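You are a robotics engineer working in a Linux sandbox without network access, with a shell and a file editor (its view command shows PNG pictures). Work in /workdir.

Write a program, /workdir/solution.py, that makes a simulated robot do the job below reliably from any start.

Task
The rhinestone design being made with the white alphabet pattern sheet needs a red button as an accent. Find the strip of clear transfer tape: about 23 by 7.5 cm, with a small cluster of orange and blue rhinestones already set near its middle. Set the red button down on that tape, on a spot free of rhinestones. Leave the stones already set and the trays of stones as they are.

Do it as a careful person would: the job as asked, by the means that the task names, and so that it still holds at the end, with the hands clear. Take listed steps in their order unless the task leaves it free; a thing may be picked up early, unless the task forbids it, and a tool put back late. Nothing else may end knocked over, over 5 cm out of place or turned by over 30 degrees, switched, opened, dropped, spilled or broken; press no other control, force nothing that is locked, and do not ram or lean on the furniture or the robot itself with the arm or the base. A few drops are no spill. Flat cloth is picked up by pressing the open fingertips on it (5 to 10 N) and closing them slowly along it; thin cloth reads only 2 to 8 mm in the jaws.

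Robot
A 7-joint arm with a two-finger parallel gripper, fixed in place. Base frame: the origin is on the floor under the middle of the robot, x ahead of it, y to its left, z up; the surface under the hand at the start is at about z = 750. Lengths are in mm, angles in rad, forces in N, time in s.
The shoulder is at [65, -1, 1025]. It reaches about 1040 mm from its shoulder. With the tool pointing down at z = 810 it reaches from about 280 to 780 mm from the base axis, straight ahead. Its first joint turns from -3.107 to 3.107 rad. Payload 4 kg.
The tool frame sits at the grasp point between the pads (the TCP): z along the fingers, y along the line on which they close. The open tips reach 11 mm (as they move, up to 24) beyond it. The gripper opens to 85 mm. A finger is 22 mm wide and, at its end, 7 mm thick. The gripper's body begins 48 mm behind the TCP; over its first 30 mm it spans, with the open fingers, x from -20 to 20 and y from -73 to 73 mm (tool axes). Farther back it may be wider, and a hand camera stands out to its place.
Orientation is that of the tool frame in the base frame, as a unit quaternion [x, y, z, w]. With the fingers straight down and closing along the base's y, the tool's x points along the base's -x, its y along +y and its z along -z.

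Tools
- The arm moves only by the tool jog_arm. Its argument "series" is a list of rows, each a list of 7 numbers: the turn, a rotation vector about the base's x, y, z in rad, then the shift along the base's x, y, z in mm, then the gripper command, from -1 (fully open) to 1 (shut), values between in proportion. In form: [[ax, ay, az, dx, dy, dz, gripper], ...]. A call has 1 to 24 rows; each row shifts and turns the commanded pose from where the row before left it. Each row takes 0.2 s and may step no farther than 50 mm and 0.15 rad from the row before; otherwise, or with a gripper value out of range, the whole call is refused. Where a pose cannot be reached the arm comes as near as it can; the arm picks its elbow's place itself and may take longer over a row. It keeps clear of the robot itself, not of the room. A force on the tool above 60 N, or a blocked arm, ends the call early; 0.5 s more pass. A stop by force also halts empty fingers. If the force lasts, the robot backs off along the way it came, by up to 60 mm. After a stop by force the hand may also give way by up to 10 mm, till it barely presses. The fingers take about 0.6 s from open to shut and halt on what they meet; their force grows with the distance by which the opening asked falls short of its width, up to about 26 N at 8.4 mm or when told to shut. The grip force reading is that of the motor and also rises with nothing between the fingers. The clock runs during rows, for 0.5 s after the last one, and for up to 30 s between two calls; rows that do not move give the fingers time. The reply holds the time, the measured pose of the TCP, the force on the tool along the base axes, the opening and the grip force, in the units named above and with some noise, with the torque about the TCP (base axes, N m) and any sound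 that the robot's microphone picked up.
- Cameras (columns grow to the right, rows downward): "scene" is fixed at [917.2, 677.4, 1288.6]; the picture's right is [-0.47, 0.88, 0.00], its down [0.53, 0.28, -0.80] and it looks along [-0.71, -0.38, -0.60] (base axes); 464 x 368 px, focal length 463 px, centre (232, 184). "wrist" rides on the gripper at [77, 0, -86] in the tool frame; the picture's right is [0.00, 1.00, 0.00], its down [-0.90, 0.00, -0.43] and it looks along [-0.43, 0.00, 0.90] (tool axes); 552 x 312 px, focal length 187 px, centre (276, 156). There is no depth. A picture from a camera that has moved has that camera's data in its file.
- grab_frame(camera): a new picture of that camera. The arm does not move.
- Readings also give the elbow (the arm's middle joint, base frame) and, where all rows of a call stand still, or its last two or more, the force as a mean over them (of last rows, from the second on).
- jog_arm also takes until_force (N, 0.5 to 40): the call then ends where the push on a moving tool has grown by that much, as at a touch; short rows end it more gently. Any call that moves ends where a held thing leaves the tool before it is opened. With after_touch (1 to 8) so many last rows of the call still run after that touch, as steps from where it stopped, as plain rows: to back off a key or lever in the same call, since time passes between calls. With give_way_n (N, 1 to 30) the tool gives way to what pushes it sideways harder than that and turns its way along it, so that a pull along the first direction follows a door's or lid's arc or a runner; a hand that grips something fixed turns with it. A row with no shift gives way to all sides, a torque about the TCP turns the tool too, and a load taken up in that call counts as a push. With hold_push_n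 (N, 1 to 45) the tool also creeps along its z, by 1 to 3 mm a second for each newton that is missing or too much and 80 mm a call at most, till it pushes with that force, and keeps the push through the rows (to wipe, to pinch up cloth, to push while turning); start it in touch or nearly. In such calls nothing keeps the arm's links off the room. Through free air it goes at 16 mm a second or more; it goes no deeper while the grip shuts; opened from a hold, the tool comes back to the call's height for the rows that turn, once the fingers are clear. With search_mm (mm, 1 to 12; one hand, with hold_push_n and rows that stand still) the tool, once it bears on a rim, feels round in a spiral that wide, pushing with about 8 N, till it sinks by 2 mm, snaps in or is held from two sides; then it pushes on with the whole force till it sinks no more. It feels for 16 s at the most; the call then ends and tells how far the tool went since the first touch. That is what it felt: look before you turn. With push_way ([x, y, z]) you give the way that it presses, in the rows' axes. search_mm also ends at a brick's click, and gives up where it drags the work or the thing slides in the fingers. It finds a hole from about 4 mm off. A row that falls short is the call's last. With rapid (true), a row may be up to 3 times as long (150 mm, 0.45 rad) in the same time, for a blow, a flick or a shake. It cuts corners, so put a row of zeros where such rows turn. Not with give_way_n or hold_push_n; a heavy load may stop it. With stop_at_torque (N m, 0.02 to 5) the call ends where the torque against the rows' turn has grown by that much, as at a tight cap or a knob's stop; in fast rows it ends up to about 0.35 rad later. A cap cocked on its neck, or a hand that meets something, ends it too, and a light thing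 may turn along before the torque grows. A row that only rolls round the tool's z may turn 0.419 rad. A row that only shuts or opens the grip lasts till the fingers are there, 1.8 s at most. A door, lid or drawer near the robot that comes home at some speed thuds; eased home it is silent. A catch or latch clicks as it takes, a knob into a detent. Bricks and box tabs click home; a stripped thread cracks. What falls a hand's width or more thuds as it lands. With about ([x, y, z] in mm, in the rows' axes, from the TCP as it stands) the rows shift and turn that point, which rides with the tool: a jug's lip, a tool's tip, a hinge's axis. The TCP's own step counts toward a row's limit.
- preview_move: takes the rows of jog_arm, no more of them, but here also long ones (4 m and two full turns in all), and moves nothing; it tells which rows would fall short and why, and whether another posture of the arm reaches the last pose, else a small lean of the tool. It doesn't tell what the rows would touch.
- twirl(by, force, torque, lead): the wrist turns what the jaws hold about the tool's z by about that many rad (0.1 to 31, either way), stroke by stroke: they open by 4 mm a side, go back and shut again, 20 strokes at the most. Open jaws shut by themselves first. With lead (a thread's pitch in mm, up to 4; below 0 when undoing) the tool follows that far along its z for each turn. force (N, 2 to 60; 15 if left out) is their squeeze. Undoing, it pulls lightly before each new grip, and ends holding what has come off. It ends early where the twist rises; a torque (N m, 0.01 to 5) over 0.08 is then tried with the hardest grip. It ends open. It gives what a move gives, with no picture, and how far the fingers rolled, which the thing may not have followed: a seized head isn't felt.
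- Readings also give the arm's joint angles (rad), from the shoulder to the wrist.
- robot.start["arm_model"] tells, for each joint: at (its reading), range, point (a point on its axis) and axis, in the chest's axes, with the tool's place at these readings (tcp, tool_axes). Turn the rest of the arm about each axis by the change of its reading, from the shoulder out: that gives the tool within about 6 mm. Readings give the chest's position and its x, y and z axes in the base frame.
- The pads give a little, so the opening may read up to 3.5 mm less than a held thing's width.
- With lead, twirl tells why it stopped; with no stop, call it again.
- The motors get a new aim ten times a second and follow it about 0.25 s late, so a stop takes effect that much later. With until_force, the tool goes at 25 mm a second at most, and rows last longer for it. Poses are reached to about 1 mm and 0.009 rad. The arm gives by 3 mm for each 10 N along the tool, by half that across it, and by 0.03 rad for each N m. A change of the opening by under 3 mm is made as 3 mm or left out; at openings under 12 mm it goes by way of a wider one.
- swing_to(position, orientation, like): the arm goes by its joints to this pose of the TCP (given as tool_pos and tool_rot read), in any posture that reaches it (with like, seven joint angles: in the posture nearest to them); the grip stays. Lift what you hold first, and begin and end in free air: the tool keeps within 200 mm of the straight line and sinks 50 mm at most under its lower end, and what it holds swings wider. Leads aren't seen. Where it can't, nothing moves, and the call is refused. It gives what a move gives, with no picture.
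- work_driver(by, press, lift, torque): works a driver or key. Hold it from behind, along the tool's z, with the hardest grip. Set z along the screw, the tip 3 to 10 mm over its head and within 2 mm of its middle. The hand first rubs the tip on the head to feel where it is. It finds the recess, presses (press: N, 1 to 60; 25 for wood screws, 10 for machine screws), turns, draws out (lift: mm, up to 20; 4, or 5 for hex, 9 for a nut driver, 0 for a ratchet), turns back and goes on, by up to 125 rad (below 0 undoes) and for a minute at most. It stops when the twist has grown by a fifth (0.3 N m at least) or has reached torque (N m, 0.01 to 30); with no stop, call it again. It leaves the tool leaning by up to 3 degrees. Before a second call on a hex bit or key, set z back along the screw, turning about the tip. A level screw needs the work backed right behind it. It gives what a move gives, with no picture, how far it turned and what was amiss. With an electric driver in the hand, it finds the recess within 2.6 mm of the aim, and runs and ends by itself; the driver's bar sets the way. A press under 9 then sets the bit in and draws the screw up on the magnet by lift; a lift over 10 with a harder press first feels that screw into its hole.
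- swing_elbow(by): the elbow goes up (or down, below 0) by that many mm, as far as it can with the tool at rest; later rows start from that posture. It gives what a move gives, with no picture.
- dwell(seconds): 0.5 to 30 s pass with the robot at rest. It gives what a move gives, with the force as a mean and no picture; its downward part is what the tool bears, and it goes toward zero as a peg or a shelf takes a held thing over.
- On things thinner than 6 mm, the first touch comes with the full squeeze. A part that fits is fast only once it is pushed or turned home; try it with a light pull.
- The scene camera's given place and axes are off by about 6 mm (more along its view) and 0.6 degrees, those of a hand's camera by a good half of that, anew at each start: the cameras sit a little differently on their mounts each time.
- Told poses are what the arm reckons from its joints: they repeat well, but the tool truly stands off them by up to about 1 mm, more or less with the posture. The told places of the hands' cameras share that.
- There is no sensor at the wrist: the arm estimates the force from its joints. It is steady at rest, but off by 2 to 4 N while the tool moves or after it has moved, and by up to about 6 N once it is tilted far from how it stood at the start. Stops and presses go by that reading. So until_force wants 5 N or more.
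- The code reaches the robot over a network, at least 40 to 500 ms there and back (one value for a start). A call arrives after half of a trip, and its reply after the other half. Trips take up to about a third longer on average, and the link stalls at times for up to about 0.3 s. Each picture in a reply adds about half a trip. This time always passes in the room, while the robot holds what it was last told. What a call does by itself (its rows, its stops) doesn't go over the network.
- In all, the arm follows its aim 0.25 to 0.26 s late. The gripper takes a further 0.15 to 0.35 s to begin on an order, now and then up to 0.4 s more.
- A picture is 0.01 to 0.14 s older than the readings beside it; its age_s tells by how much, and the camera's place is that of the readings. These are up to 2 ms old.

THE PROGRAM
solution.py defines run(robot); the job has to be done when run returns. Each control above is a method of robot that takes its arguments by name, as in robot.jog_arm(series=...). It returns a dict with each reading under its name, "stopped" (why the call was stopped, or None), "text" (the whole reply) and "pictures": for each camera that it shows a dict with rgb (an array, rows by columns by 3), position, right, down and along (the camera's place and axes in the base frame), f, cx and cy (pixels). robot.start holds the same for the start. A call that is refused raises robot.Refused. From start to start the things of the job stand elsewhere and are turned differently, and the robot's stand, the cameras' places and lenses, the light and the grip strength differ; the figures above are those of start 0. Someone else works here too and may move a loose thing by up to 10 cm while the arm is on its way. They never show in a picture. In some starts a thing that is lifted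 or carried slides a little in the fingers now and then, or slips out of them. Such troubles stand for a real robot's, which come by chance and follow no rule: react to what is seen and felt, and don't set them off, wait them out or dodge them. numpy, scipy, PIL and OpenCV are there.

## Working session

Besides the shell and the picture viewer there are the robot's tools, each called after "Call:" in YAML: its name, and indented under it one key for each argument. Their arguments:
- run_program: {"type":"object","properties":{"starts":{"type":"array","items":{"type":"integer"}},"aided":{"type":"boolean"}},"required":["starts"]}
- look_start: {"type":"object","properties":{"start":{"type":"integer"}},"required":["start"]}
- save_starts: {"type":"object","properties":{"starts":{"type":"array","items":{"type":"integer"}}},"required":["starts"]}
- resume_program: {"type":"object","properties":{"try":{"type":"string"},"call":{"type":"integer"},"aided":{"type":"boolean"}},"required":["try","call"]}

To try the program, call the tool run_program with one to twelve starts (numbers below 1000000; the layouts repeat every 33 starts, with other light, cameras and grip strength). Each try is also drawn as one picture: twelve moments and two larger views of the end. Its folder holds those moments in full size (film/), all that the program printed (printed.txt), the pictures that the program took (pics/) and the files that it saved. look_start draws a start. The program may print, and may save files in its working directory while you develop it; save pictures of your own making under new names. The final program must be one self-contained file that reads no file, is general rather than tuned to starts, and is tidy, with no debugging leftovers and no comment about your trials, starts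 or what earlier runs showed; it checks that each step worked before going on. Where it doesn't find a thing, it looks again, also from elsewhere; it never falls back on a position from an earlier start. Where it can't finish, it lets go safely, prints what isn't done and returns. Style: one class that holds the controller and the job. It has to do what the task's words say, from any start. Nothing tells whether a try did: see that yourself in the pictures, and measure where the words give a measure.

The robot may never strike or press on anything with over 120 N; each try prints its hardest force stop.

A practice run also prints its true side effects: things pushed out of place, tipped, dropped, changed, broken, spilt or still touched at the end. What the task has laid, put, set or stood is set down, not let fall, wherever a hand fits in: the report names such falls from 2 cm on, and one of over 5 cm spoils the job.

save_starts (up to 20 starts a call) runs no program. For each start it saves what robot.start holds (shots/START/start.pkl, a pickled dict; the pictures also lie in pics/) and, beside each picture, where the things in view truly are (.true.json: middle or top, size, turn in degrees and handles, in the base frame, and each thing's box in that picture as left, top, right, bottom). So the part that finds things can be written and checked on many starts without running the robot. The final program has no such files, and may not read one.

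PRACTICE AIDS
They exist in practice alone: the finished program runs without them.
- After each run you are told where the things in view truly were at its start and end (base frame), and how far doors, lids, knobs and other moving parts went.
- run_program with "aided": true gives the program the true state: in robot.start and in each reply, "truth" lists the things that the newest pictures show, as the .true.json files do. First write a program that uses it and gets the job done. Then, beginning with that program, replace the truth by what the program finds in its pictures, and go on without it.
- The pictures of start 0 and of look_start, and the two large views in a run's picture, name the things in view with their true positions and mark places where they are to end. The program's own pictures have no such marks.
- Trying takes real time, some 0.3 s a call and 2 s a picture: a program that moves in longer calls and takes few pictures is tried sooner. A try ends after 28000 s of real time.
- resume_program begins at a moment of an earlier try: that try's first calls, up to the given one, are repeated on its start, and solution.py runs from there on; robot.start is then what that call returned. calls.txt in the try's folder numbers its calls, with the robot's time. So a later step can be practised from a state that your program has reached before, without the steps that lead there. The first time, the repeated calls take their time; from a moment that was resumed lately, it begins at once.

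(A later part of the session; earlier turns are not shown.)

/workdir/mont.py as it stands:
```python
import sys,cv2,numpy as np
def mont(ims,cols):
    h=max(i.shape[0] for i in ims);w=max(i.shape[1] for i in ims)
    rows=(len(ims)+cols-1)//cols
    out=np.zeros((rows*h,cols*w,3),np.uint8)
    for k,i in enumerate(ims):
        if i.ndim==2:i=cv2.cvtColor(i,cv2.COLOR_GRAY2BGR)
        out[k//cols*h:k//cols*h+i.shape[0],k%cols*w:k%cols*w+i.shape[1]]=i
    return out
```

View /workdir/v/a.png

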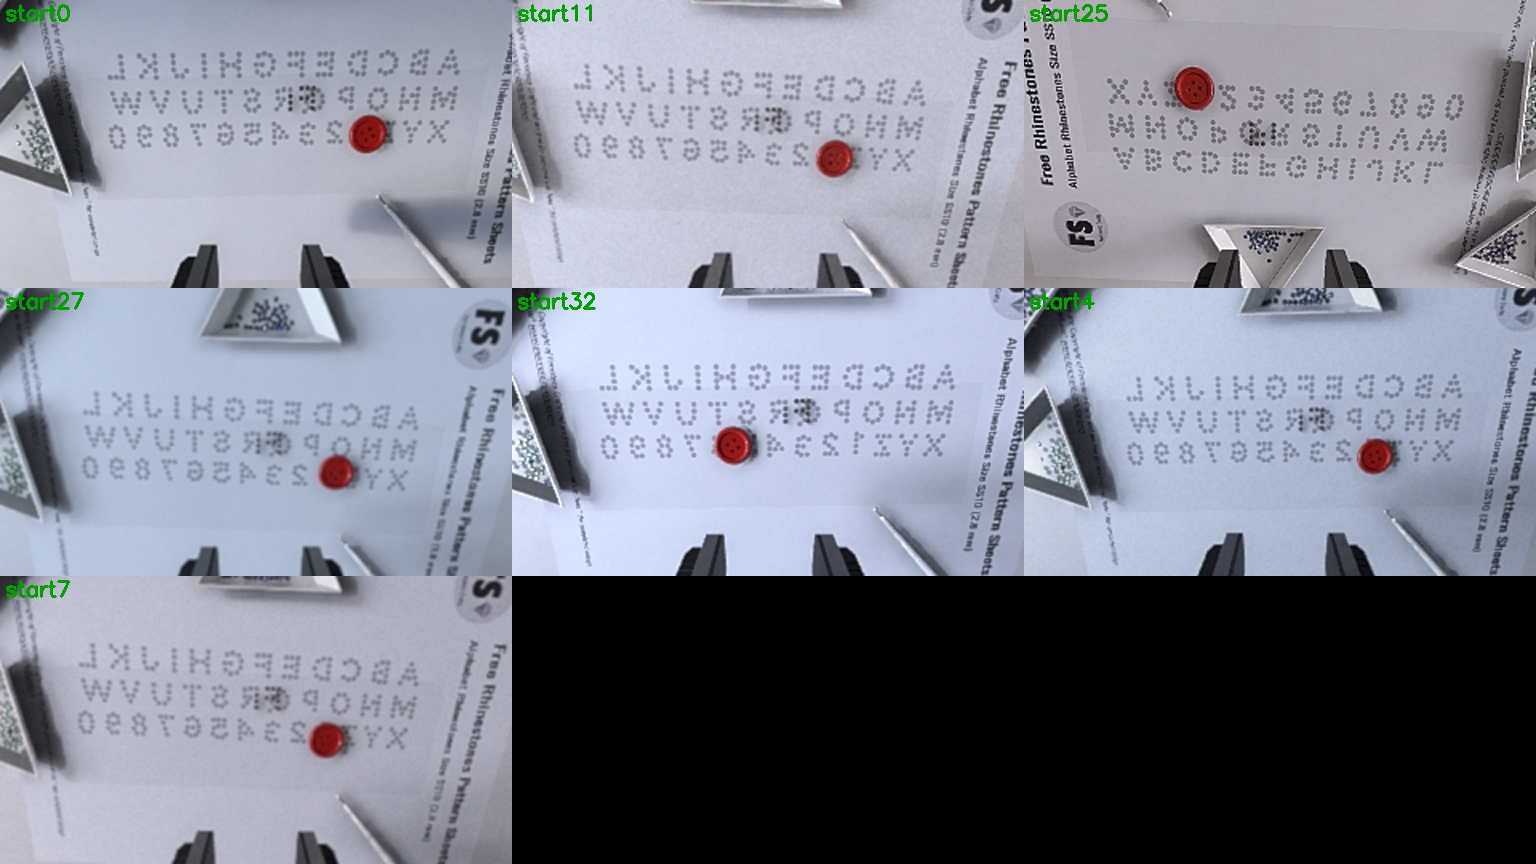

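Call:
run_program:
  starts: [35,36,39,42,43,45,46,47,48,49,51,52]

```text
start 35: the program ran to its end; ended at 53 s after 38 calls; force stops 0; side effects: none; picture: runs/008_start35/film.png
truly, at the start (base frame, mm): button middle [435.0, 307.0, 752.0], turned 36.0 degrees; transfer tape middle [241.0, 438.0, 750.0], its own corners [[355.0, 468.0, 750.0], [129.0, 475.0, 750.0], [127.0, 407.0, 750.0], [353.0, 400.0, 750.0]], 100% lying open; wax picker middle [343.0, 349.0, 753.0], turned 131.0 degrees; roll of transfer tape middle [585.0, 335.0, 784.0], turned 180.0 degrees; pattern sheet middle [250.0, 450.0, 750.0], its own corners [[403.0, 548.0, 750.0], [107.0, 562.0, 750.0], [97.0, 352.0, 750.0], [394.0, 338.0, 750.0]], 100% lying open; button middle [460.0, 565.0, 752.0], turned 180.0 degrees; tray of blue stones middle [253.0, 541.0, 756.0], turned 89.0 degrees; pink sorting tray middle [596.0, 447.0, 755.0], turned -85.0 degrees; pot lid middle [663.0, 385.0, 772.0], turned 180.0 degrees; stone brush middle [570.0, 622.0, 755.0], turned -88.0 degrees; tweezer leg middle [503.0, 647.0, 754.0], turned to -0.0 degrees (shut 0.0, open 4.0); tweezers middle [508.0, 655.0, 754.0], turned 180.0 degrees; pot lid middle [724.0, 387.0, 772.0], turned 180.0 degrees; tray of orange stones middle [176.0, 592.0, 755.0], turned -46.0 degrees; pot lid middle [727.0, 320.0, 772.0], turned 180.0 degrees; pot lid middle [793.0, 388.0, 772.0], turned 180.0 degrees
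truly, at the end (base frame, mm): button middle [290.0, 437.0, 752.0], turned 43.0 degrees; transfer tape middle [241.0, 438.0, 750.0], its own corners [[355.0, 468.0, 750.0], [129.0, 475.0, 750.0], [127.0, 407.0, 750.0], [353.0, 400.0, 750.0]], 100% lying open; pattern sheet middle [250.0, 450.0, 750.0], its own corners [[403.0, 548.0, 750.0], [107.0, 562.0, 750.0], [97.0, 352.0, 750.0], [394.0, 339.0, 750.0]], 100% lying open; wax picker middle [343.0, 349.0, 753.0], turned 131.0 degrees; tray of blue stones middle [253.0, 542.0, 756.0], turned 89.0 degrees; tray of green stones middle [98.0, 456.0, 755.0], turned 67.0 degrees; tray of purple stones middle [88.0, 536.0, 755.0], turned 131.0 degrees; tray of orange stones middle [176.0, 592.0, 755.0], turned -46.0 degrees; button middle [460.0, 565.0, 752.0], turned 180.0 degrees; roll of transfer tape middle [585.0, 335.0, 784.0], turned 180.0 degrees; tweezer leg middle [503.0, 647.0, 754.0], turned to -0.0 degrees (shut 0.0, open 4.0); tweezers middle [508.0, 655.0, 754.0], turned 180.0 degrees; stone brush middle [570.0, 622.0, 755.0], turned -88.0 degrees
truly, parts that move: tweezer leg turns from 0 (shut) to 4 (open) degrees: -0 at the start, -0 to -0 on the way, -0 at the end
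tape 0.81 0.61 [239.0, 438.0] w68.25
dark 0.35 n96
grasp [435.6, 307.4] tw-10 ln0.00 gapinf rolls[] mc0.57
Trying again: the button has moved.
grasp [498.1, 294.6] tw20 ln0.00 gap25 rolls[[582.0, 335.0]] mc0.57
touch 0.22 w35.5
settle True -0.11 b[496.4, 293.6]
dark 0.36 n96
touch 1.15 w21.8
dark 0.33 n96
end [-50.9, -1.2] [290.4, 437.0]
Done: the red button lies on the tape, clear of the rhinestones.

start 36: the program ran to its end; ended at 72 s after 49 calls; force stops 0; side effects: none; picture: runs/008_start36/film.png
truly, at the start (base frame, mm): button middle [403.0, 365.0, 752.0], turned -59.0 degrees; transfer tape middle [141.0, 438.0, 750.0], its own corners [[255.0, 468.0, 750.0], [29.0, 475.0, 750.0], [27.0, 407.0, 750.0], [253.0, 400.0, 750.0]], 100% lying open; button middle [360.0, 548.0, 752.0], turned 180.0 degrees; tray of blue stones middle [153.0, 542.0, 756.0], turned 89.0 degrees; pattern sheet middle [150.0, 450.0, 750.0], its own corners [[303.0, 548.0, 750.0], [7.0, 562.0, 750.0], [-3.0, 352.0, 750.0], [294.0, 338.0, 750.0]], 100% lying open; wax picker middle [243.0, 349.0, 753.0], turned 131.0 degrees; tweezer leg middle [403.0, 647.0, 754.0], turned to -0.0 degrees (shut 0.0, open 4.0); tweezers middle [408.0, 655.0, 754.0], turned 180.0 degrees; pink sorting tray middle [496.0, 447.0, 755.0], turned -85.0 degrees; stone brush middle [470.0, 622.0, 755.0], turned -88.0 degrees; roll of transfer tape middle [485.0, 335.0, 784.0], turned 180.0 degrees; tray of green stones middle [-2.0, 456.0, 755.0], turned 67.0 degrees; tray of purple stones middle [-12.0, 536.0, 755.0], turned 131.0 degrees; pot lid middle [563.0, 385.0, 772.0], turned 180.0 degrees; pot lid middle [624.0, 387.0, 772.0], turned 180.0 degrees; pot lid middle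 [627.0, 320.0, 772.0], turned 180.0 degrees
truly, at the end (base frame, mm): button middle [190.0, 437.0, 752.0], turned -70.0 degrees; transfer tape middle [141.0, 438.0, 750.0], its own corners [[255.0, 468.0, 750.0], [29.0, 475.0, 750.0], [27.0, 407.0, 750.0], [253.0, 400.0, 750.0]], 100% lying open; pattern sheet middle [150.0, 450.0, 750.0], its own corners [[303.0, 548.0, 750.0], [7.0, 562.0, 750.0], [-3.0, 352.0, 750.0], [294.0, 338.0, 750.0]], 100% lying open; wax picker middle [243.0, 349.0, 753.0], turned 131.0 degrees; tray of blue stones middle [153.0, 542.0, 756.0], turned 88.0 degrees; tray of green stones middle [-2.0, 456.0, 755.0], turned 67.0 degrees; tray of purple stones middle [-12.0, 536.0, 755.0], turned 131.0 degrees; tray of orange stones middle [76.0, 592.0, 755.0], turned -46.0 degrees; button middle [360.0, 548.0, 752.0], turned 180.0 degrees; roll of transfer tape middle [485.0, 335.0, 784.0], turned 180.0 degrees; pink sorting tray middle [496.0, 447.0, 755.0], turned -85.0 degrees; tweezer leg middle [403.0, 647.0, 754.0], turned to -0.0 degrees (shut 0.0, open 4.0); tweezers middle [408.0, 655.0, 754.0], turned 180.0 degrees; stone brush middle [470.0, 622.0, 755.0], turned -88.0 degrees; yellow sorting tray middle [-95.0, 681.0, 755.0], turned -160.0 degrees
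truly, parts that move: tweezer leg turns from 0 (shut) to 4 (open) degrees: -0 at the start, -0 to -0 on the way, -0 at the end
tape 0.87 0.53 [142.0, 440.0] w69.75
dark 0.35 n65
grasp [404.8, 367.5] tw90 ln0.00 gap23 rolls[[485.0, 335.0]] mc0.55
touch -0.09 w36.3
settle True -0.21 b[402.3, 365.1]
move stopped in row 6: the held thing left the tool; th [402.0, 365.4, 810.0] h35.8
Trying again: the button slipped out as it was lifted.
grasp [404.6, 367.4] tw-40 ln0.00 gap20 rolls[[487.0, 337.0]] mc0.55
touch -0.32 w36.0
settle True -0.21 b[403.9, 366.0]
dark 0.74 n65
touch 0.93 w21.3
dark 0.36 n65
end [-48.8, -1.3] [190.7, 439.3]
Done: the red button lies on the tape, clear of the rhinestones.

start 39: the program ran to its end; ended at 58 s after 32 calls; force stops 0; side effects: none; picture: runs/008_start39/film.png
truly, at the start (base frame, mm): button middle [310.0, 682.0, 752.0], turned 99.0 degrees; transfer tape middle [191.0, 488.0, 750.0], its own corners [[305.0, 518.0, 750.0], [79.0, 525.0, 750.0], [77.0, 457.0, 750.0], [303.0, 450.0, 750.0]], 100% lying open; pattern sheet middle [200.0, 500.0, 750.0], its own corners [[353.0, 598.0, 750.0], [57.0, 612.0, 750.0], [47.0, 402.0, 750.0], [344.0, 388.0, 750.0]], 100% lying open; tray of green stones middle [48.0, 505.0, 755.0], turned 67.0 degrees; tray of blue stones middle [203.0, 592.0, 756.0], turned 89.0 degrees; wax picker middle [293.0, 399.0, 753.0], turned 131.0 degrees; tray of purple stones middle [38.0, 586.0, 755.0], turned 131.0 degrees; tray of orange stones middle [126.0, 642.0, 755.0], turned -46.0 degrees; button middle [410.0, 598.0, 752.0], turned 180.0 degrees; yellow sorting tray middle [-45.0, 731.0, 755.0], turned -160.0 degrees
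truly, at the end (base frame, mm): button middle [240.0, 486.0, 752.0], turned 96.0 degrees; transfer tape middle [191.0, 488.0, 750.0], its own corners [[305.0, 519.0, 750.0], [79.0, 525.0, 750.0], [77.0, 457.0, 750.0], [303.0, 450.0, 750.0]], 100% lying open; pattern sheet middle [200.0, 500.0, 750.0], its own corners [[353.0, 598.0, 750.0], [57.0, 612.0, 750.0], [47.0, 402.0, 750.0], [344.0, 389.0, 750.0]], 100% lying open; wax picker middle [293.0, 399.0, 753.0], turned 131.0 degrees; tray of blue stones middle [203.0, 592.0, 756.0], turned 89.0 degrees; tray of green stones middle [48.0, 506.0, 755.0], turned 67.0 degrees; tray of purple stones middle [38.0, 586.0, 755.0], turned 131.0 degrees; tray of orange stones middle [126.0, 642.0, 755.0], turned -46.0 degrees; button middle [410.0, 598.0, 752.0], turned 180.0 degrees; roll of transfer tape middle [535.0, 385.0, 784.0], turned 180.0 degrees; tweezer leg middle [453.0, 697.0, 754.0], turned to -0.0 degrees (shut 0.0, open 4.0); tweezers middle [458.0, 705.0, 754.0], turned 180.0 degrees; stone brush middle [520.0, 672.0, 755.0], turned -88.0 degrees
truly, parts that move: tweezer leg turns from 0 (shut) to 4 (open) degrees: -0 at the start, -0 to -0 on the way, -0 at the end
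tape 0.70 0.63 [192.0, 487.0] w68.25
dark 0.32 n75
grasp [310.8, 681.5] tw0 ln0.02 gapinf rolls[] mc0.41
touch -0.21 w36.3
settle True -0.21 b[310.7, 681.7]
dark 0.34 n75
touch 0.82 w21.4
dark 0.30 n75
end [47.9, 0.1] [239.8, 486.0]
Done: the red button lies on the tape, clear of the rhinestones.

start 42: the program ran to its end; ended at 47 s after 32 calls; force stops 0; side effects: none; picture: runs/008_start42/film.png
truly, at the start (base frame, mm): button middle [545.0, 405.0, 752.0], turned -122.0 degrees; transfer tape middle [291.0, 538.0, 750.0], its own corners [[405.0, 568.0, 750.0], [179.0, 575.0, 750.0], [177.0, 507.0, 750.0], [403.0, 500.0, 750.0]], 100% lying open; tray of green stones middle [148.0, 555.0, 755.0], turned 67.0 degrees; tray of purple stones middle [138.0, 636.0, 755.0], turned 131.0 degrees; pattern sheet middle [300.0, 550.0, 750.0], its own corners [[453.0, 648.0, 750.0], [157.0, 662.0, 750.0], [147.0, 452.0, 750.0], [444.0, 438.0, 750.0]], 100% lying open; tray of blue stones middle [303.0, 641.0, 756.0], turned 89.0 degrees; tray of orange stones middle [226.0, 692.0, 755.0], turned -46.0 degrees; wax picker middle [393.0, 449.0, 753.0], turned 131.0 degrees; yellow sorting tray middle [55.0, 781.0, 755.0], turned -160.0 degrees; squeegee middle [-75.0, 765.0, 756.0], turned -102.0 degrees
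truly, at the end (base frame, mm): button middle [340.0, 536.0, 752.0], turned -111.0 degrees; transfer tape middle [291.0, 538.0, 750.0], its own corners [[405.0, 569.0, 750.0], [179.0, 576.0, 750.0], [177.0, 508.0, 750.0], [403.0, 501.0, 750.0]], 100% lying open; pattern sheet middle [301.0, 550.0, 750.0], its own corners [[454.0, 649.0, 750.0], [157.0, 662.0, 750.0], [147.0, 452.0, 750.0], [444.0, 439.0, 750.0]], 100% lying open; wax picker middle [393.0, 449.0, 753.0], turned 131.0 degrees; tray of blue stones middle [303.0, 642.0, 756.0], turned 89.0 degrees; tray of green stones middle [148.0, 556.0, 755.0], turned 67.0 degrees; tray of purple stones middle [138.0, 636.0, 755.0], turned 131.0 degrees; button middle [564.0, 600.0, 752.0], turned 180.0 degrees; roll of transfer tape middle [635.0, 435.0, 784.0], turned 180.0 degrees; pink sorting tray middle [646.0, 547.0, 755.0], turned -85.0 degrees
tape 0.78 0.61 [291.0, 538.0] w67.5
dark 0.33 n90
grasp [547.4, 405.4] tw0 ln0.00 gap27 rolls[[633.0, 433.0]] mc0.54
touch -0.47 w36.5
settle True -0.21 b[546.5, 405.3]
dark 0.33 n90
touch 0.54 w21.5
dark 0.33 n90
end [48.6, -0.2] [340.0, 536.5]
Done: the red button lies on the tape, clear of the rhinestones.

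start 43: the program ran to its end; ended at 68 s after 43 calls; force stops 0; side effects: none; picture: runs/008_start43/film.png
truly, at the start (base frame, mm): button middle [606.0, 506.0, 752.0], turned -146.0 degrees; transfer tape middle [341.0, 588.0, 750.0], its own corners [[455.0, 618.0, 750.0], [229.0, 625.0, 750.0], [227.0, 557.0, 750.0], [453.0, 550.0, 750.0]], 100% lying open; tray of green stones middle [198.0, 605.0, 755.0], turned 67.0 degrees; wax picker middle [443.0, 499.0, 753.0], turned 131.0 degrees; pattern sheet middle [350.0, 600.0, 750.0], its own corners [[503.0, 698.0, 750.0], [207.0, 712.0, 750.0], [197.0, 502.0, 750.0], [494.0, 488.0, 750.0]], 100% lying open; tray of purple stones middle [188.0, 686.0, 755.0], turned 131.0 degrees; tray of blue stones middle [353.0, 691.0, 756.0], turned 89.0 degrees; tray of orange stones middle [276.0, 742.0, 755.0], turned -46.0 degrees
truly, at the end (base frame, mm): button middle [389.0, 590.0, 752.0], turned -142.0 degrees; transfer tape middle [341.0, 588.0, 750.0], its own corners [[455.0, 618.0, 750.0], [229.0, 625.0, 750.0], [227.0, 557.0, 750.0], [453.0, 550.0, 750.0]], 100% lying open; pattern sheet middle [350.0, 600.0, 750.0], its own corners [[504.0, 698.0, 750.0], [207.0, 712.0, 750.0], [197.0, 502.0, 750.0], [494.0, 488.0, 750.0]], 100% lying open; wax picker middle [443.0, 498.0, 753.0], turned 131.0 degrees; tray of blue stones middle [353.0, 691.0, 756.0], turned 88.0 degrees; tray of green stones middle [198.0, 606.0, 755.0], turned 67.0 degrees; tray of purple stones middle [188.0, 686.0, 755.0], turned 131.0 degrees; tray of orange stones middle [276.0, 742.0, 755.0], turned -46.0 degrees; button middle [560.0, 743.0, 752.0], turned 180.0 degrees; roll of transfer tape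 middle [685.0, 485.0, 784.0], turned 180.0 degrees; pink sorting tray middle [696.0, 597.0, 755.0], turned -85.0 degrees; tweezer leg middle [603.0, 797.0, 754.0], turned to -0.0 degrees (shut 0.0, open 4.0); tweezers middle [608.0, 805.0, 754.0], turned 180.0 degrees; yellow sorting tray middle [105.0, 831.0, 755.0], turned -160.0 degrees; stone brush middle [670.0, 772.0, 755.0], turned -88.0 degrees; pot lid middle [763.0, 535.0, 772.0], turned 180.0 degrees
truly, parts that move: tweezer leg turns from 0 (shut) to 4 (open) degrees: -0 at the start, -0 to -0 on the way, -0 at the end
tape 0.70 0.58 [345.0, 592.0] w72.0
dark 0.31 n57
grasp [608.8, 509.4] tw-40 ln0.13 gap26 rolls[[691.0, 485.0]] mc0.56
Trying again: the button is not to be seen under the hand.
grasp [558.6, 453.6] tw0 ln0.00 gap62 rolls[[691.0, 485.0]] mc0.60
touch -0.29 w36.3
settle True 0.09 b[555.9, 450.1]
dark 0.32 n57
touch 1.04 w21.5
dark 0.32 n57
end [-47.5, -4.9] [392.8, 594.8]
Done: the red button lies on the tape, clear of the rhinestones.

start 45: the program ran to its end; ended at 51 s after 38 calls; force stops 0; side effects: none; picture: runs/008_start45/film.png
truly, at the start (base frame, mm): button middle [428.0, 605.0, 752.0], turned -26.0 degrees; transfer tape middle [241.0, 488.0, 750.0], its own corners [[355.0, 518.0, 750.0], [129.0, 525.0, 750.0], [127.0, 457.0, 750.0], [353.0, 450.0, 750.0]], 100% lying open; wax picker middle [343.0, 399.0, 753.0], turned 131.0 degrees; roll of transfer tape middle [585.0, 385.0, 784.0], turned -180.0 degrees; pot lid middle [663.0, 368.0, 772.0], turned -180.0 degrees; pot lid middle [727.0, 370.0, 772.0], turned -180.0 degrees; pot lid middle [663.0, 435.0, 772.0], turned -180.0 degrees
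truly, at the end (base frame, mm): button middle [289.0, 484.0, 752.0], turned -26.0 degrees; transfer tape middle [241.0, 488.0, 750.0], its own corners [[355.0, 518.0, 750.0], [129.0, 525.0, 750.0], [127.0, 457.0, 750.0], [353.0, 450.0, 750.0]], 100% lying open; pattern sheet middle [250.0, 500.0, 750.0], its own corners [[403.0, 598.0, 750.0], [106.0, 612.0, 750.0], [97.0, 402.0, 750.0], [394.0, 388.0, 750.0]], 100% lying open; wax picker middle [343.0, 399.0, 753.0], turned 131.0 degrees; tray of blue stones middle [253.0, 592.0, 756.0], turned 89.0 degrees; tray of green stones middle [98.0, 506.0, 755.0], turned 67.0 degrees; tray of purple stones middle [88.0, 586.0, 755.0], turned 131.0 degrees; tray of orange stones middle [176.0, 642.0, 755.0], turned -46.0 degrees; button middle [516.0, 550.0, 752.0], turned 180.0 degrees; roll of transfer tape middle [585.0, 385.0, 784.0], turned -180.0 degrees; pink sorting tray middle [596.0, 497.0, 755.0], turned -85.0 degrees; tweezer leg middle [503.0, 698.0, 754.0], turned to -0.0 degrees (shut 0.0, open 4.0); tweezers middle [507.0, 705.0, 754.0], turned 180.0 degrees; stone brush middle [570.0, 672.0, 755.0], turned -88.0 degrees
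truly, parts that move: tweezer leg turns from 0 (shut) to 4 (open) degrees: -0 at the start, -0 to -0 on the way, -0 at the end
tape 0.70 0.60 [238.0, 485.0] w66.0
dark 0.37 n120
grasp [427.1, 602.9] tw0 ln0.00 gap166 rolls[[579.0, 387.0]] mc0.57
touch -0.17 w35.6
settle True -0.31 b[428.8, 605.1]
dark 0.35 n120
touch 0.87 w22.1
dark 0.34 n120
end [49.4, -1.0] [287.5, 483.1]
Done: the red button lies on the tape, clear of the rhinestones.

start 46: the program ran to its end; ended at 58 s after 32 calls; force stops 0; side effects: none; picture: runs/008_start46/film.png
truly, at the start (base frame, mm): button middle [558.0, 425.0, 752.0], turned -22.0 degrees; transfer tape middle [341.0, 588.0, 750.0], its own corners [[455.0, 618.0, 750.0], [229.0, 625.0, 750.0], [227.0, 557.0, 750.0], [453.0, 550.0, 750.0]], 100% lying open; tray of green stones middle [198.0, 605.0, 755.0], turned 67.0 degrees; tray of purple stones middle [188.0, 686.0, 755.0], turned 131.0 degrees; squeegee middle [-25.0, 815.0, 756.0], turned -102.0 degrees; yellow sorting tray middle [105.0, 831.0, 755.0], turned -160.0 degrees; pattern sheet middle [350.0, 600.0, 750.0], its own corners [[503.0, 698.0, 750.0], [207.0, 712.0, 750.0], [197.0, 502.0, 750.0], [494.0, 488.0, 750.0]], 100% lying open
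truly, at the end (base frame, mm): button middle [390.0, 587.0, 752.0], turned -22.0 degrees; transfer tape middle [341.0, 587.0, 750.0], its own corners [[455.0, 618.0, 750.0], [229.0, 625.0, 750.0], [227.0, 557.0, 750.0], [453.0, 550.0, 750.0]], 100% lying open; pattern sheet middle [350.0, 600.0, 750.0], its own corners [[503.0, 698.0, 750.0], [207.0, 712.0, 750.0], [197.0, 502.0, 750.0], [494.0, 488.0, 750.0]], 100% lying open; wax picker middle [443.0, 499.0, 753.0], turned 131.0 degrees; tray of blue stones middle [353.0, 691.0, 756.0], turned 88.0 degrees; tray of green stones middle [198.0, 605.0, 755.0], turned 67.0 degrees; tray of purple stones middle [188.0, 686.0, 755.0], turned 131.0 degrees; button middle [595.0, 650.0, 752.0], turned 180.0 degrees; roll of transfer tape middle [685.0, 485.0, 784.0], turned 180.0 degrees
tape 0.75 0.49 [341.0, 589.0] w70.5
dark 0.39 n106
grasp [559.4, 426.0] tw-40 ln0.00 gapinf rolls[] mc0.62
touch -0.48 w36.4
settle True -0.01 b[558.8, 424.9]
dark 1.00 n106
touch 0.84 w21.6
dark 0.38 n106
end [-50.3, -1.0] [391.3, 588.3]
Done: the red button lies on the tape, clear of the rhinestones.

start 47: the program ran to its end; ended at 50 s after 32 calls; force stops 0; side effects: none; picture: runs/008_start47/film.png
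truly, at the start (base frame, mm): button middle [417.0, 637.0, 752.0], turned 160.0 degrees; transfer tape middle [291.0, 438.0, 750.0], its own corners [[405.0, 468.0, 750.0], [179.0, 475.0, 750.0], [177.0, 407.0, 750.0], [403.0, 400.0, 750.0]], 100% lying open; wax picker middle [393.0, 349.0, 753.0], turned 131.0 degrees; roll of transfer tape middle [635.0, 335.0, 784.0], turned 180.0 degrees; pot lid middle [713.0, 318.0, 772.0], turned 180.0 degrees; pattern sheet middle [300.0, 450.0, 750.0], its own corners [[453.0, 548.0, 750.0], [157.0, 562.0, 750.0], [147.0, 352.0, 750.0], [444.0, 338.0, 750.0]], 100% lying open; pot lid middle [713.0, 385.0, 772.0], turned 180.0 degrees; pink sorting tray middle [646.0, 447.0, 755.0], turned -85.0 degrees; pot lid middle [777.0, 320.0, 772.0], turned 180.0 degrees; tray of blue stones middle [303.0, 541.0, 756.0], turned 89.0 degrees; pot lid middle [774.0, 387.0, 772.0], turned 180.0 degrees
truly, at the end (base frame, mm): button middle [339.0, 436.0, 752.0], turned 163.0 degrees; transfer tape middle [291.0, 438.0, 750.0], its own corners [[405.0, 469.0, 750.0], [179.0, 475.0, 750.0], [177.0, 407.0, 750.0], [403.0, 401.0, 750.0]], 100% lying open; pattern sheet middle [300.0, 450.0, 750.0], its own corners [[453.0, 548.0, 750.0], [157.0, 562.0, 750.0], [147.0, 352.0, 750.0], [444.0, 339.0, 750.0]], 100% lying open; wax picker middle [393.0, 349.0, 753.0], turned 131.0 degrees; tray of blue stones middle [303.0, 542.0, 756.0], turned 89.0 degrees; tray of green stones middle [148.0, 455.0, 755.0], turned 67.0 degrees; tray of purple stones middle [138.0, 536.0, 755.0], turned 131.0 degrees; tray of orange stones middle [226.0, 592.0, 755.0], turned -46.0 degrees; button middle [510.0, 552.0, 752.0], turned 180.0 degrees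; roll of transfer tape middle [635.0, 335.0, 784.0], turned 180.0 degrees; pink sorting tray middle [646.0, 447.0, 755.0], turned -85.0 degrees; tweezer leg middle [553.0, 647.0, 754.0], turned to -0.0 degrees (shut 0.0, open 4.0); tweezers middle [558.0, 655.0, 754.0], turned 180.0 degrees; stone brush middle [620.0, 622.0, 755.0], turned -88.0 degrees; pot lid middle [713.0, 385.0, 772.0], turned 180.0 degrees
truly, parts that move: tweezer leg turns from 0 (shut) to 4 (open) degrees: -0 at the start, -0 to -0 on the way, -0 at the end
tape 0.78 0.54 [291.0, 437.0] w68.25
dark 0.33 n94
grasp [416.1, 636.5] tw0 ln0.03 gapinf rolls[] mc0.54
touch -0.13 w36.1
settle True -0.31 b[417.0, 636.7]
dark 0.35 n94
touch 0.8 w21.1
dark 0.32 n94
end [46.7, 0.2] [337.4, 435.9]
Done: the red button lies on the tape, clear of the rhinestones.

start 48: the program ran to its end; ended at 55 s after 38 calls; force stops 0; side effects: none; picture: runs/008_start48/film.png
truly, at the start (base frame, mm): button middle [358.0, 344.0, 752.0], turned 16.0 degrees; transfer tape middle [141.0, 488.0, 750.0], its own corners [[255.0, 518.0, 750.0], [29.0, 525.0, 750.0], [27.0, 457.0, 750.0], [253.0, 450.0, 750.0]], 100% lying open; tray of green stones middle [-2.0, 506.0, 755.0], turned 67.0 degrees; tray of purple stones middle [-12.0, 586.0, 755.0], turned 131.0 degrees; pattern sheet middle [150.0, 500.0, 750.0], its own corners [[303.0, 598.0, 750.0], [7.0, 612.0, 750.0], [-3.0, 402.0, 750.0], [294.0, 388.0, 750.0]], 100% lying open; tray of blue stones middle [153.0, 592.0, 756.0], turned 89.0 degrees; tray of orange stones middle [76.0, 642.0, 755.0], turned -46.0 degrees; wax picker middle [243.0, 399.0, 753.0], turned 131.0 degrees; yellow sorting tray middle [-95.0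, 731.0, 755.0], turned -160.0 degrees
truly, at the end (base frame, mm): button middle [191.0, 487.0, 752.0], turned 16.0 degrees; transfer tape middle [129.0, 488.0, 750.0], its own corners [[243.0, 515.0, 750.0], [18.0, 528.0, 750.0], [14.0, 460.0, 750.0], [239.0, 447.0, 750.0]], 100% lying open; pattern sheet middle [138.0, 500.0, 750.0], its own corners [[294.0, 594.0, 750.0], [-3.0, 615.0, 750.0], [-18.0, 405.0, 750.0], [279.0, 384.0, 750.0]], 100% lying open; wax picker middle [228.0, 396.0, 753.0], turned 129.0 degrees; tray of blue stones middle [143.0, 591.0, 756.0], turned 87.0 degrees; tray of green stones middle [-14.0, 509.0, 755.0], turned 66.0 degrees; tray of purple stones middle [-22.0, 589.0, 755.0], turned 129.0 degrees; button middle [360.0, 582.0, 752.0], turned 180.0 degrees; roll of transfer tape middle [485.0, 385.0, 784.0], turned 180.0 degrees
truly, parts that move: tweezer leg turns from 0 (shut) to 4 (open) degrees: -0 at the start, -0 to -0 on the way, -0 at the end
tape 0.73 0.57 [139.0, 489.0] w69.75
dark 0.38 n146
grasp [357.6, 345.5] tw40 ln0.00 gapinf rolls[] mc0.52
touch -0.22 w36.0
settle True 0.13 b[358.0, 344.3]
dark 0.37 n146
touch 0.64 w21.6
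dark 0.17 n146
tape 0.76 0.63 [126.0, 489.0] w69.0
dark 0.35 n121
end [-65.0, -3.2] [191.0, 488.4]
Done: the red button lies on the tape, clear of the rhinestones.

start 49: the program ran to its end; ended at 55 s after 38 calls; force stops 0; side effects: none; picture: runs/008_start49/film.png
truly, at the start (base frame, mm): button middle [465.0, 534.0, 752.0], turned 160.0 degrees; transfer tape middle [241.0, 438.0, 750.0], its own corners [[355.0, 468.0, 750.0], [129.0, 475.0, 750.0], [127.0, 407.0, 750.0], [353.0, 400.0, 750.0]], 100% lying open; tray of green stones middle [98.0, 455.0, 755.0], turned 67.0 degrees; tray of purple stones middle [88.0, 536.0, 755.0], turned 131.0 degrees; tray of orange stones middle [176.0, 592.0, 755.0], turned -46.0 degrees; pattern sheet middle [250.0, 450.0, 750.0], its own corners [[403.0, 548.0, 750.0], [107.0, 562.0, 750.0], [97.0, 352.0, 750.0], [394.0, 338.0, 750.0]], 100% lying open; tray of blue stones middle [253.0, 541.0, 756.0], turned 89.0 degrees; yellow sorting tray middle [5.0, 681.0, 755.0], turned -160.0 degrees; squeegee middle [-125.0, 665.0, 756.0], turned -102.0 degrees; wax picker middle [343.0, 349.0, 753.0], turned 131.0 degrees
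truly, at the end (base frame, mm): button middle [289.0, 436.0, 752.0], turned 159.0 degrees; transfer tape middle [226.0, 447.0, 750.0], its own corners [[339.0, 479.0, 750.0], [113.0, 483.0, 750.0], [112.0, 415.0, 750.0], [338.0, 411.0, 750.0]], 100% lying open; pattern sheet middle [235.0, 459.0, 750.0], its own corners [[386.0, 560.0, 750.0], [90.0, 568.0, 750.0], [83.0, 359.0, 750.0], [380.0, 350.0, 750.0]], 100% lying open; tray of blue stones middle [236.0, 551.0, 756.0], turned 89.0 degrees; wax picker middle [329.0, 360.0, 753.0], turned 132.0 degrees; tray of green stones middle [82.0, 462.0, 755.0], turned 68.0 degrees; tray of purple stones middle [71.0, 542.0, 755.0], turned 131.0 degrees; tray of orange stones middle [176.0, 592.0, 755.0], turned -46.0 degrees; button middle [460.0, 600.0, 752.0], turned 180.0 degrees; yellow sorting tray middle [5.0, 681.0, 755.0], turned -160.0 degrees; roll of transfer tape middle [585.0, 335.0, 784.0], turned 180.0 degrees; tweezer leg middle [503.0, 647.0, 754.0], turned to -0.0 degrees (shut 0.0, open 4.0); tweezers middle [508.0, 655.0, 754.0], turned 180.0 degrees; squeegee middle [-125.0, 665.0, 756.0], turned -102.0 degrees
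truly, parts that move: tweezer leg turns from 0 (shut) to 4 (open) degrees: -0 at the start, -0 to -0 on the way, -0 at the end
tape 0.77 0.57 [241.0, 438.0] w68.25
dark 0.33 n84
grasp [464.5, 533.5] tw0 ln0.00 gap131 rolls[[580.0, 335.0]] mc0.53
touch 0.13 w35.6
settle True 0.09 b[465.0, 534.3]
dark 0.31 n84
touch 1.24 w21.6
dark 0.10 n84
tape 0.73 0.57 [226.0, 447.0] w68.25
dark 0.31 n99
end [-63.0, 9.4] [288.3, 435.5]
Done: the red button lies on the tape, clear of the rhinestones.

start 51: the program ran to its end; ended at 54 s after 32 calls; force stops 0; side effects: none; picture: runs/008_start51/film.png
truly, at the start (base frame, mm): button middle [319.0, 426.0, 752.0], turned 94.0 degrees; transfer tape middle [141.0, 488.0, 750.0], its own corners [[255.0, 518.0, 750.0], [29.0, 525.0, 750.0], [27.0, 457.0, 750.0], [253.0, 450.0, 750.0]], 100% lying open; tray of green stones middle [-2.0, 506.0, 755.0], turned 67.0 degrees; tray of purple stones middle [-12.0, 586.0, 755.0], turned 131.0 degrees; pattern sheet middle [150.0, 500.0, 750.0], its own corners [[303.0, 598.0, 750.0], [7.0, 612.0, 750.0], [-3.0, 402.0, 750.0], [294.0, 388.0, 750.0]], 100% lying open; tray of blue stones middle [153.0, 592.0, 756.0], turned 89.0 degrees; tray of orange stones middle [76.0, 642.0, 755.0], turned -46.0 degrees; wax picker middle [243.0, 399.0, 753.0], turned 131.0 degrees; yellow sorting tray middle [-95.0, 731.0, 755.0], turned -160.0 degrees; squeegee middle [-225.0, 715.0, 756.0], turned -102.0 degrees; button middle [360.0, 605.0, 752.0], turned 180.0 degrees
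truly, at the end (base frame, mm): button middle [188.0, 484.0, 752.0], turned 89.0 degrees; transfer tape middle [141.0, 488.0, 750.0], its own corners [[255.0, 518.0, 750.0], [29.0, 525.0, 750.0], [27.0, 457.0, 750.0], [253.0, 450.0, 750.0]], 100% lying open; pattern sheet middle [150.0, 500.0, 750.0], its own corners [[303.0, 598.0, 750.0], [7.0, 612.0, 750.0], [-3.0, 402.0, 750.0], [294.0, 388.0, 750.0]], 100% lying open; wax picker middle [243.0, 399.0, 753.0], turned 131.0 degrees; tray of blue stones middle [153.0, 592.0, 756.0], turned 89.0 degrees; tray of green stones middle [-2.0, 506.0, 755.0], turned 67.0 degrees; tray of purple stones middle [-12.0, 586.0, 755.0], turned 131.0 degrees; tray of orange stones middle [76.0, 642.0, 755.0], turned -46.0 degrees; button middle [360.0, 605.0, 752.0], turned 180.0 degrees; roll of transfer tape middle [485.0, 385.0, 784.0], turned 180.0 degrees
truly, parts that move: tweezer leg turns from 0 (shut) to 4 (open) degrees: -0 at the start, -0 to -0 on the way, -0 at the end
tape 0.80 0.61 [142.0, 487.0] w67.5
dark 0.35 n90
grasp [319.0, 425.0] tw-70 ln0.00 gap112 rolls[[483.0, 383.0]] mc0.57
touch -0.07 w36.5
settle True 0.29 b[319.8, 426.0]
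dark 0.69 n90
touch 1.14 w21.5
dark 0.35 n90
end [45.1, -1.8] [186.6, 483.7]
Done: the red button lies on the tape, clear of the rhinestones.

start 52: the program ran to its end; ended at 55 s after 38 calls; force stops 0; side effects: none; picture: runs/008_start52/film.png
truly, at the start (base frame, mm): button middle [527.0, 543.0, 752.0], turned -69.0 degrees; transfer tape middle [241.0, 538.0, 750.0], its own corners [[355.0, 568.0, 750.0], [129.0, 575.0, 750.0], [127.0, 507.0, 750.0], [353.0, 500.0, 750.0]], 100% lying open; tray of green stones middle [98.0, 555.0, 755.0], turned 67.0 degrees; pattern sheet middle [250.0, 550.0, 750.0], its own corners [[403.0, 648.0, 750.0], [107.0, 662.0, 750.0], [97.0, 452.0, 750.0], [394.0, 438.0, 750.0]], 100% lying open; wax picker middle [343.0, 449.0, 753.0], turned 131.0 degrees; tray of purple stones middle [88.0, 636.0, 755.0], turned 131.0 degrees; tray of blue stones middle [253.0, 641.0, 756.0], turned 89.0 degrees; tray of orange stones middle [176.0, 692.0, 755.0], turned -46.0 degrees; yellow sorting tray middle [5.0, 781.0, 755.0], turned -160.0 degrees; button middle [460.0, 665.0, 752.0], turned 180.0 degrees
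truly, at the end (base frame, mm): button middle [291.0, 536.0, 752.0], turned -67.0 degrees; transfer tape middle [241.0, 538.0, 750.0], its own corners [[355.0, 568.0, 750.0], [129.0, 575.0, 750.0], [127.0, 507.0, 750.0], [353.0, 500.0, 750.0]], 100% lying open; pattern sheet middle [250.0, 550.0, 750.0], its own corners [[403.0, 648.0, 750.0], [107.0, 662.0, 750.0], [97.0, 452.0, 750.0], [394.0, 438.0, 750.0]], 100% lying open; tray of blue stones middle [253.0, 641.0, 756.0], turned 88.0 degrees; wax picker middle [343.0, 448.0, 753.0], turned 131.0 degrees; tray of green stones middle [98.0, 555.0, 755.0], turned 67.0 degrees; tray of purple stones middle [88.0, 636.0, 755.0], turned 131.0 degrees; button middle [460.0, 665.0, 752.0], turned 180.0 degrees; roll of transfer tape middle [585.0, 435.0, 784.0], turned 180.0 degrees; tweezer leg middle [503.0, 747.0, 754.0], turned to -0.0 degrees (shut 0.0, open 4.0); pink sorting tray middle [596.0, 547.0, 755.0], turned -85.0 degrees; stone brush middle [570.0, 722.0, 755.0], turned -88.0 degrees; pot lid middle [663.0, 485.0, 772.0], turned 180.0 degrees
truly, parts that move: tweezer leg turns from 0 (shut) to 4 (open) degrees: -0 at the start, -0 to -0 on the way, -0 at the end
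tape 0.83 0.59 [241.0, 537.0] w69.0
dark 0.36 n78
grasp [527.9, 541.9] tw-10 ln0.00 gap26 rolls[[584.0, 432.0]] mc0.56
Trying again: the button has moved.
grasp [519.0, 592.2] tw10 ln0.10 gap78 rolls[[583.0, 432.0]] mc0.57
touch 0.13 w36.3
settle True -0.31 b[518.9, 592.0]
dark 0.38 n78
touch 1.07 w21.6
dark 0.34 n78
end [-51.2, 1.3] [292.0, 533.9]
Done: the red button lies on the tape, clear of the rhinestones.
```

```bash
cd /workdir; cat runs/008_start49/calls.txt | tr '\n' ';'; echo; ls runs/008_start49/pics | grep png | tr '\n' ' '; ls runs/008_start49/film; cat runs/008_start48/calls.txt | tr '\n' ';'; python -c "
import cv2,glob
from mont import mont
ims=[]
for s in (49,48):
  for f in sorted(glob.glob(f'runs/008_start{s}/film/*.png'))[6:12]:
    i=cv2.imread(f);cv2.putText(i,f[9:],(5,20),0,.6,(0,255,0),2);ims.append(i)
cv2.imwrite('v/a.png',mont(ims,4))
"
```

```text
1 1.4 s jog_arm;2 1.6 s grab_frame;3 6.7 s jog_arm;4 7.9 s jog_arm;5 8.1 s grab_frame;6 10.3 s jog_arm;7 12.7 s jog_arm;8 12.8 s grab_frame;9 14.6 s jog_arm;10 16.2 s jog_arm;11 16.4 s grab_frame;12 17.6 s jog_arm;13 17.8 s grab_frame;14 19.1 s jog_arm;15 22.4 s jog_arm;16 23.5 s jog_arm;17 24.6 s dwell;18 25.7 s jog_arm;19 27.2 s jog_arm;20 29.1 s jog_arm;21 32.1 s jog_arm;22 32.3 s grab_frame;23 34.3 s jog_arm;24 37.3 s jog_arm;25 38.8 s jog_arm;26 40.6 s jog_arm;27 41.9 s jog_arm;28 43.6 s jog_arm;29 45.5 s jog_arm;30 46.7 s jog_arm;31 46.9 s grab_frame;32 47.2 s grab_frame;33 50.4 s jog_arm;34 51.4 s jog_arm;35 52.7 s jog_arm;36 52.9 s grab_frame;37 53.7 s grab_frame;38 55.3 s jog_arm;
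000_scene.png 000_wrist.png 002_scene.png 006_wrist.png 010_wrist.png 013_wrist.png 015_wrist.png 027_wrist.png 039_wrist.png 040_scene.png 045_wrist.png 046_wrist.png 00_0s.png
01_2s.png
02_7s.png
03_13s.png
04_18s.png
05_23s.png
06_34s.png
07_41s.png
08_47s.png
09_47s.png
10_53s.png
11_55s.png
1 1.6 s jog_arm;2 1.8 s grab_frame;3 7.0 s jog_arm;4 8.2 s jog_arm;5 8.3 s grab_frame;6 10.3 s jog_arm;7 12.7 s jog_arm;8 12.8 s grab_frame;9 15.2 s jog_arm;10 16.9 s jog_arm;11 17.0 s grab_frame;12 18.1 s jog_arm;13 18.2 s grab_frame;14 19.5 s jog_arm;15 22.5 s jog_arm;16 23.5 s jog_arm;17 24.6 s dwell;18 25.7 s jog_arm;19 27.1 s jog_arm;20 28.9 s jog_arm;21 32.2 s jog_arm;22 32.3 s grab_frame;23 34.2 s jog_arm;24 37.6 s jog_arm;25 39.1 s jog_arm;26 40.9 s jog_arm;27 42.3 s jog_arm;28 44.0 s jog_arm;29 45.2 s jog_arm;30 46.4 s jog_arm;31 46.5 s grab_frame;32 46.7 s grab_frame;33 49.9 s jog_arm;34 50.9 s jog_arm;35 52.1 s jog_arm;36 52.3 s grab_frame;37 53.0 s grab_frame;38 54.5 s jog_arm;
```

View /workdir/v/a.png

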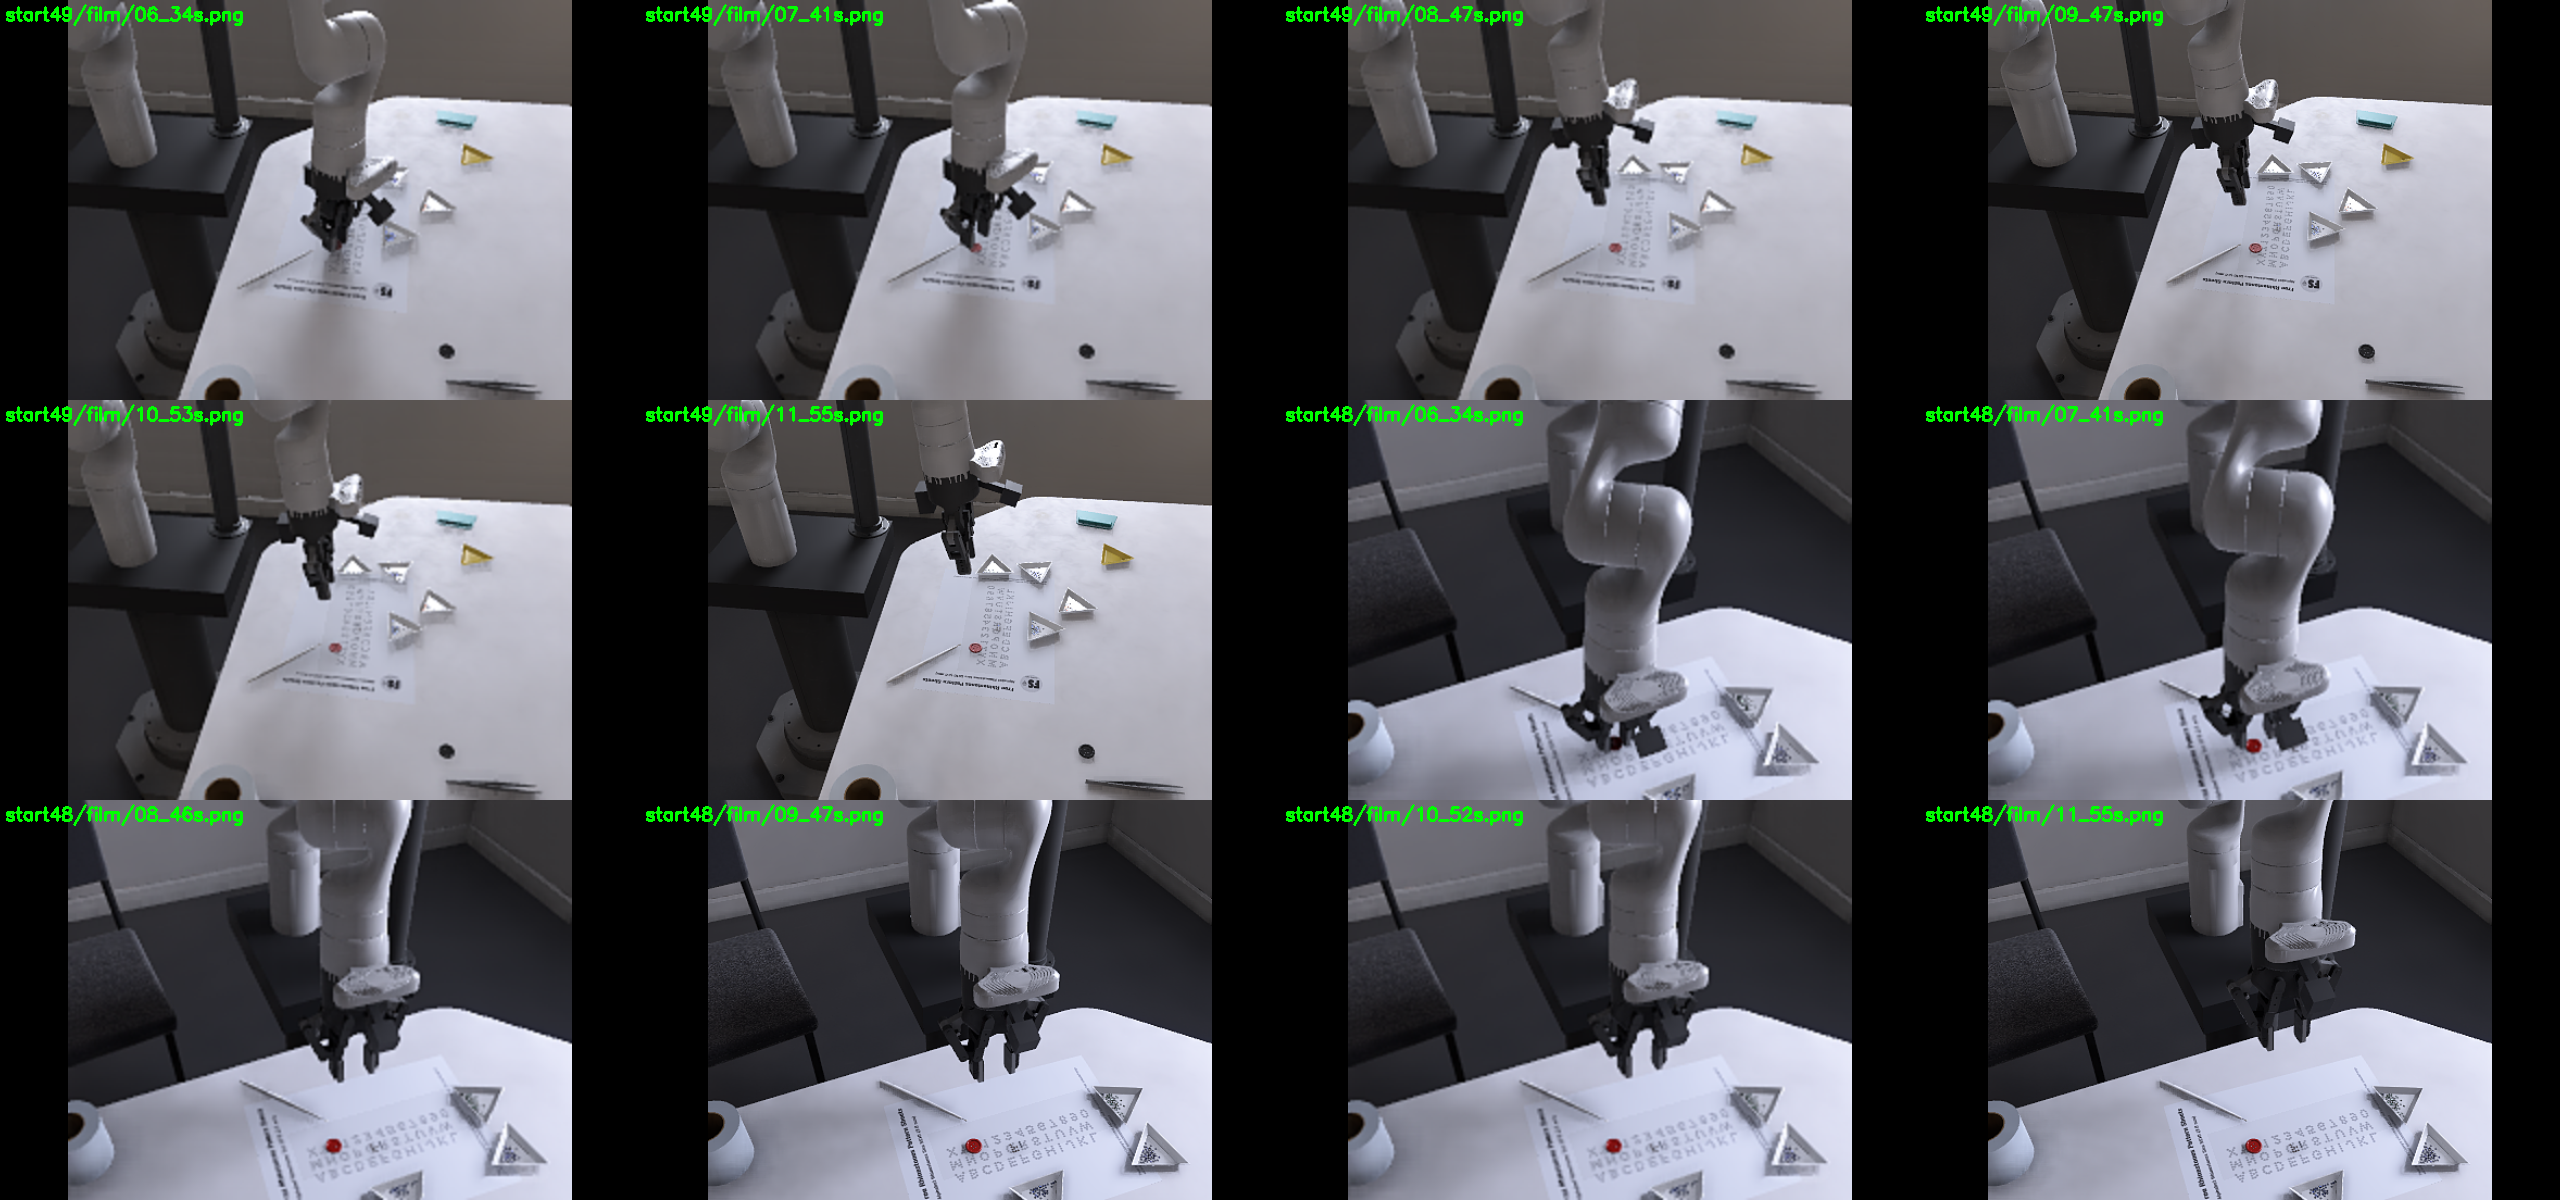

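```bash
cd /workdir && cat > solution.py <<'E'
import numpy as np
def run(robot):
    s=robot.start
    print('start',s['tool_pos'],s['ft_force'],s['ft_torque'],s['gripper_width'])
    robot.grab_frame(camera='wrist')
    r=robot.dwell(seconds=1.0);print(r['tool_pos'],r['ft_force'],r['gripper_width'])
    robot.grab_frame(camera='wrist')
    r=robot.jog_arm(series=[[0,0,0,0,0,0,1-2*30/85]]*2);print(r['tool_pos'],r['ft_force'],r['gripper_width'])
    robot.grab_frame(camera='wrist')
E
```

```text
(no output)
```

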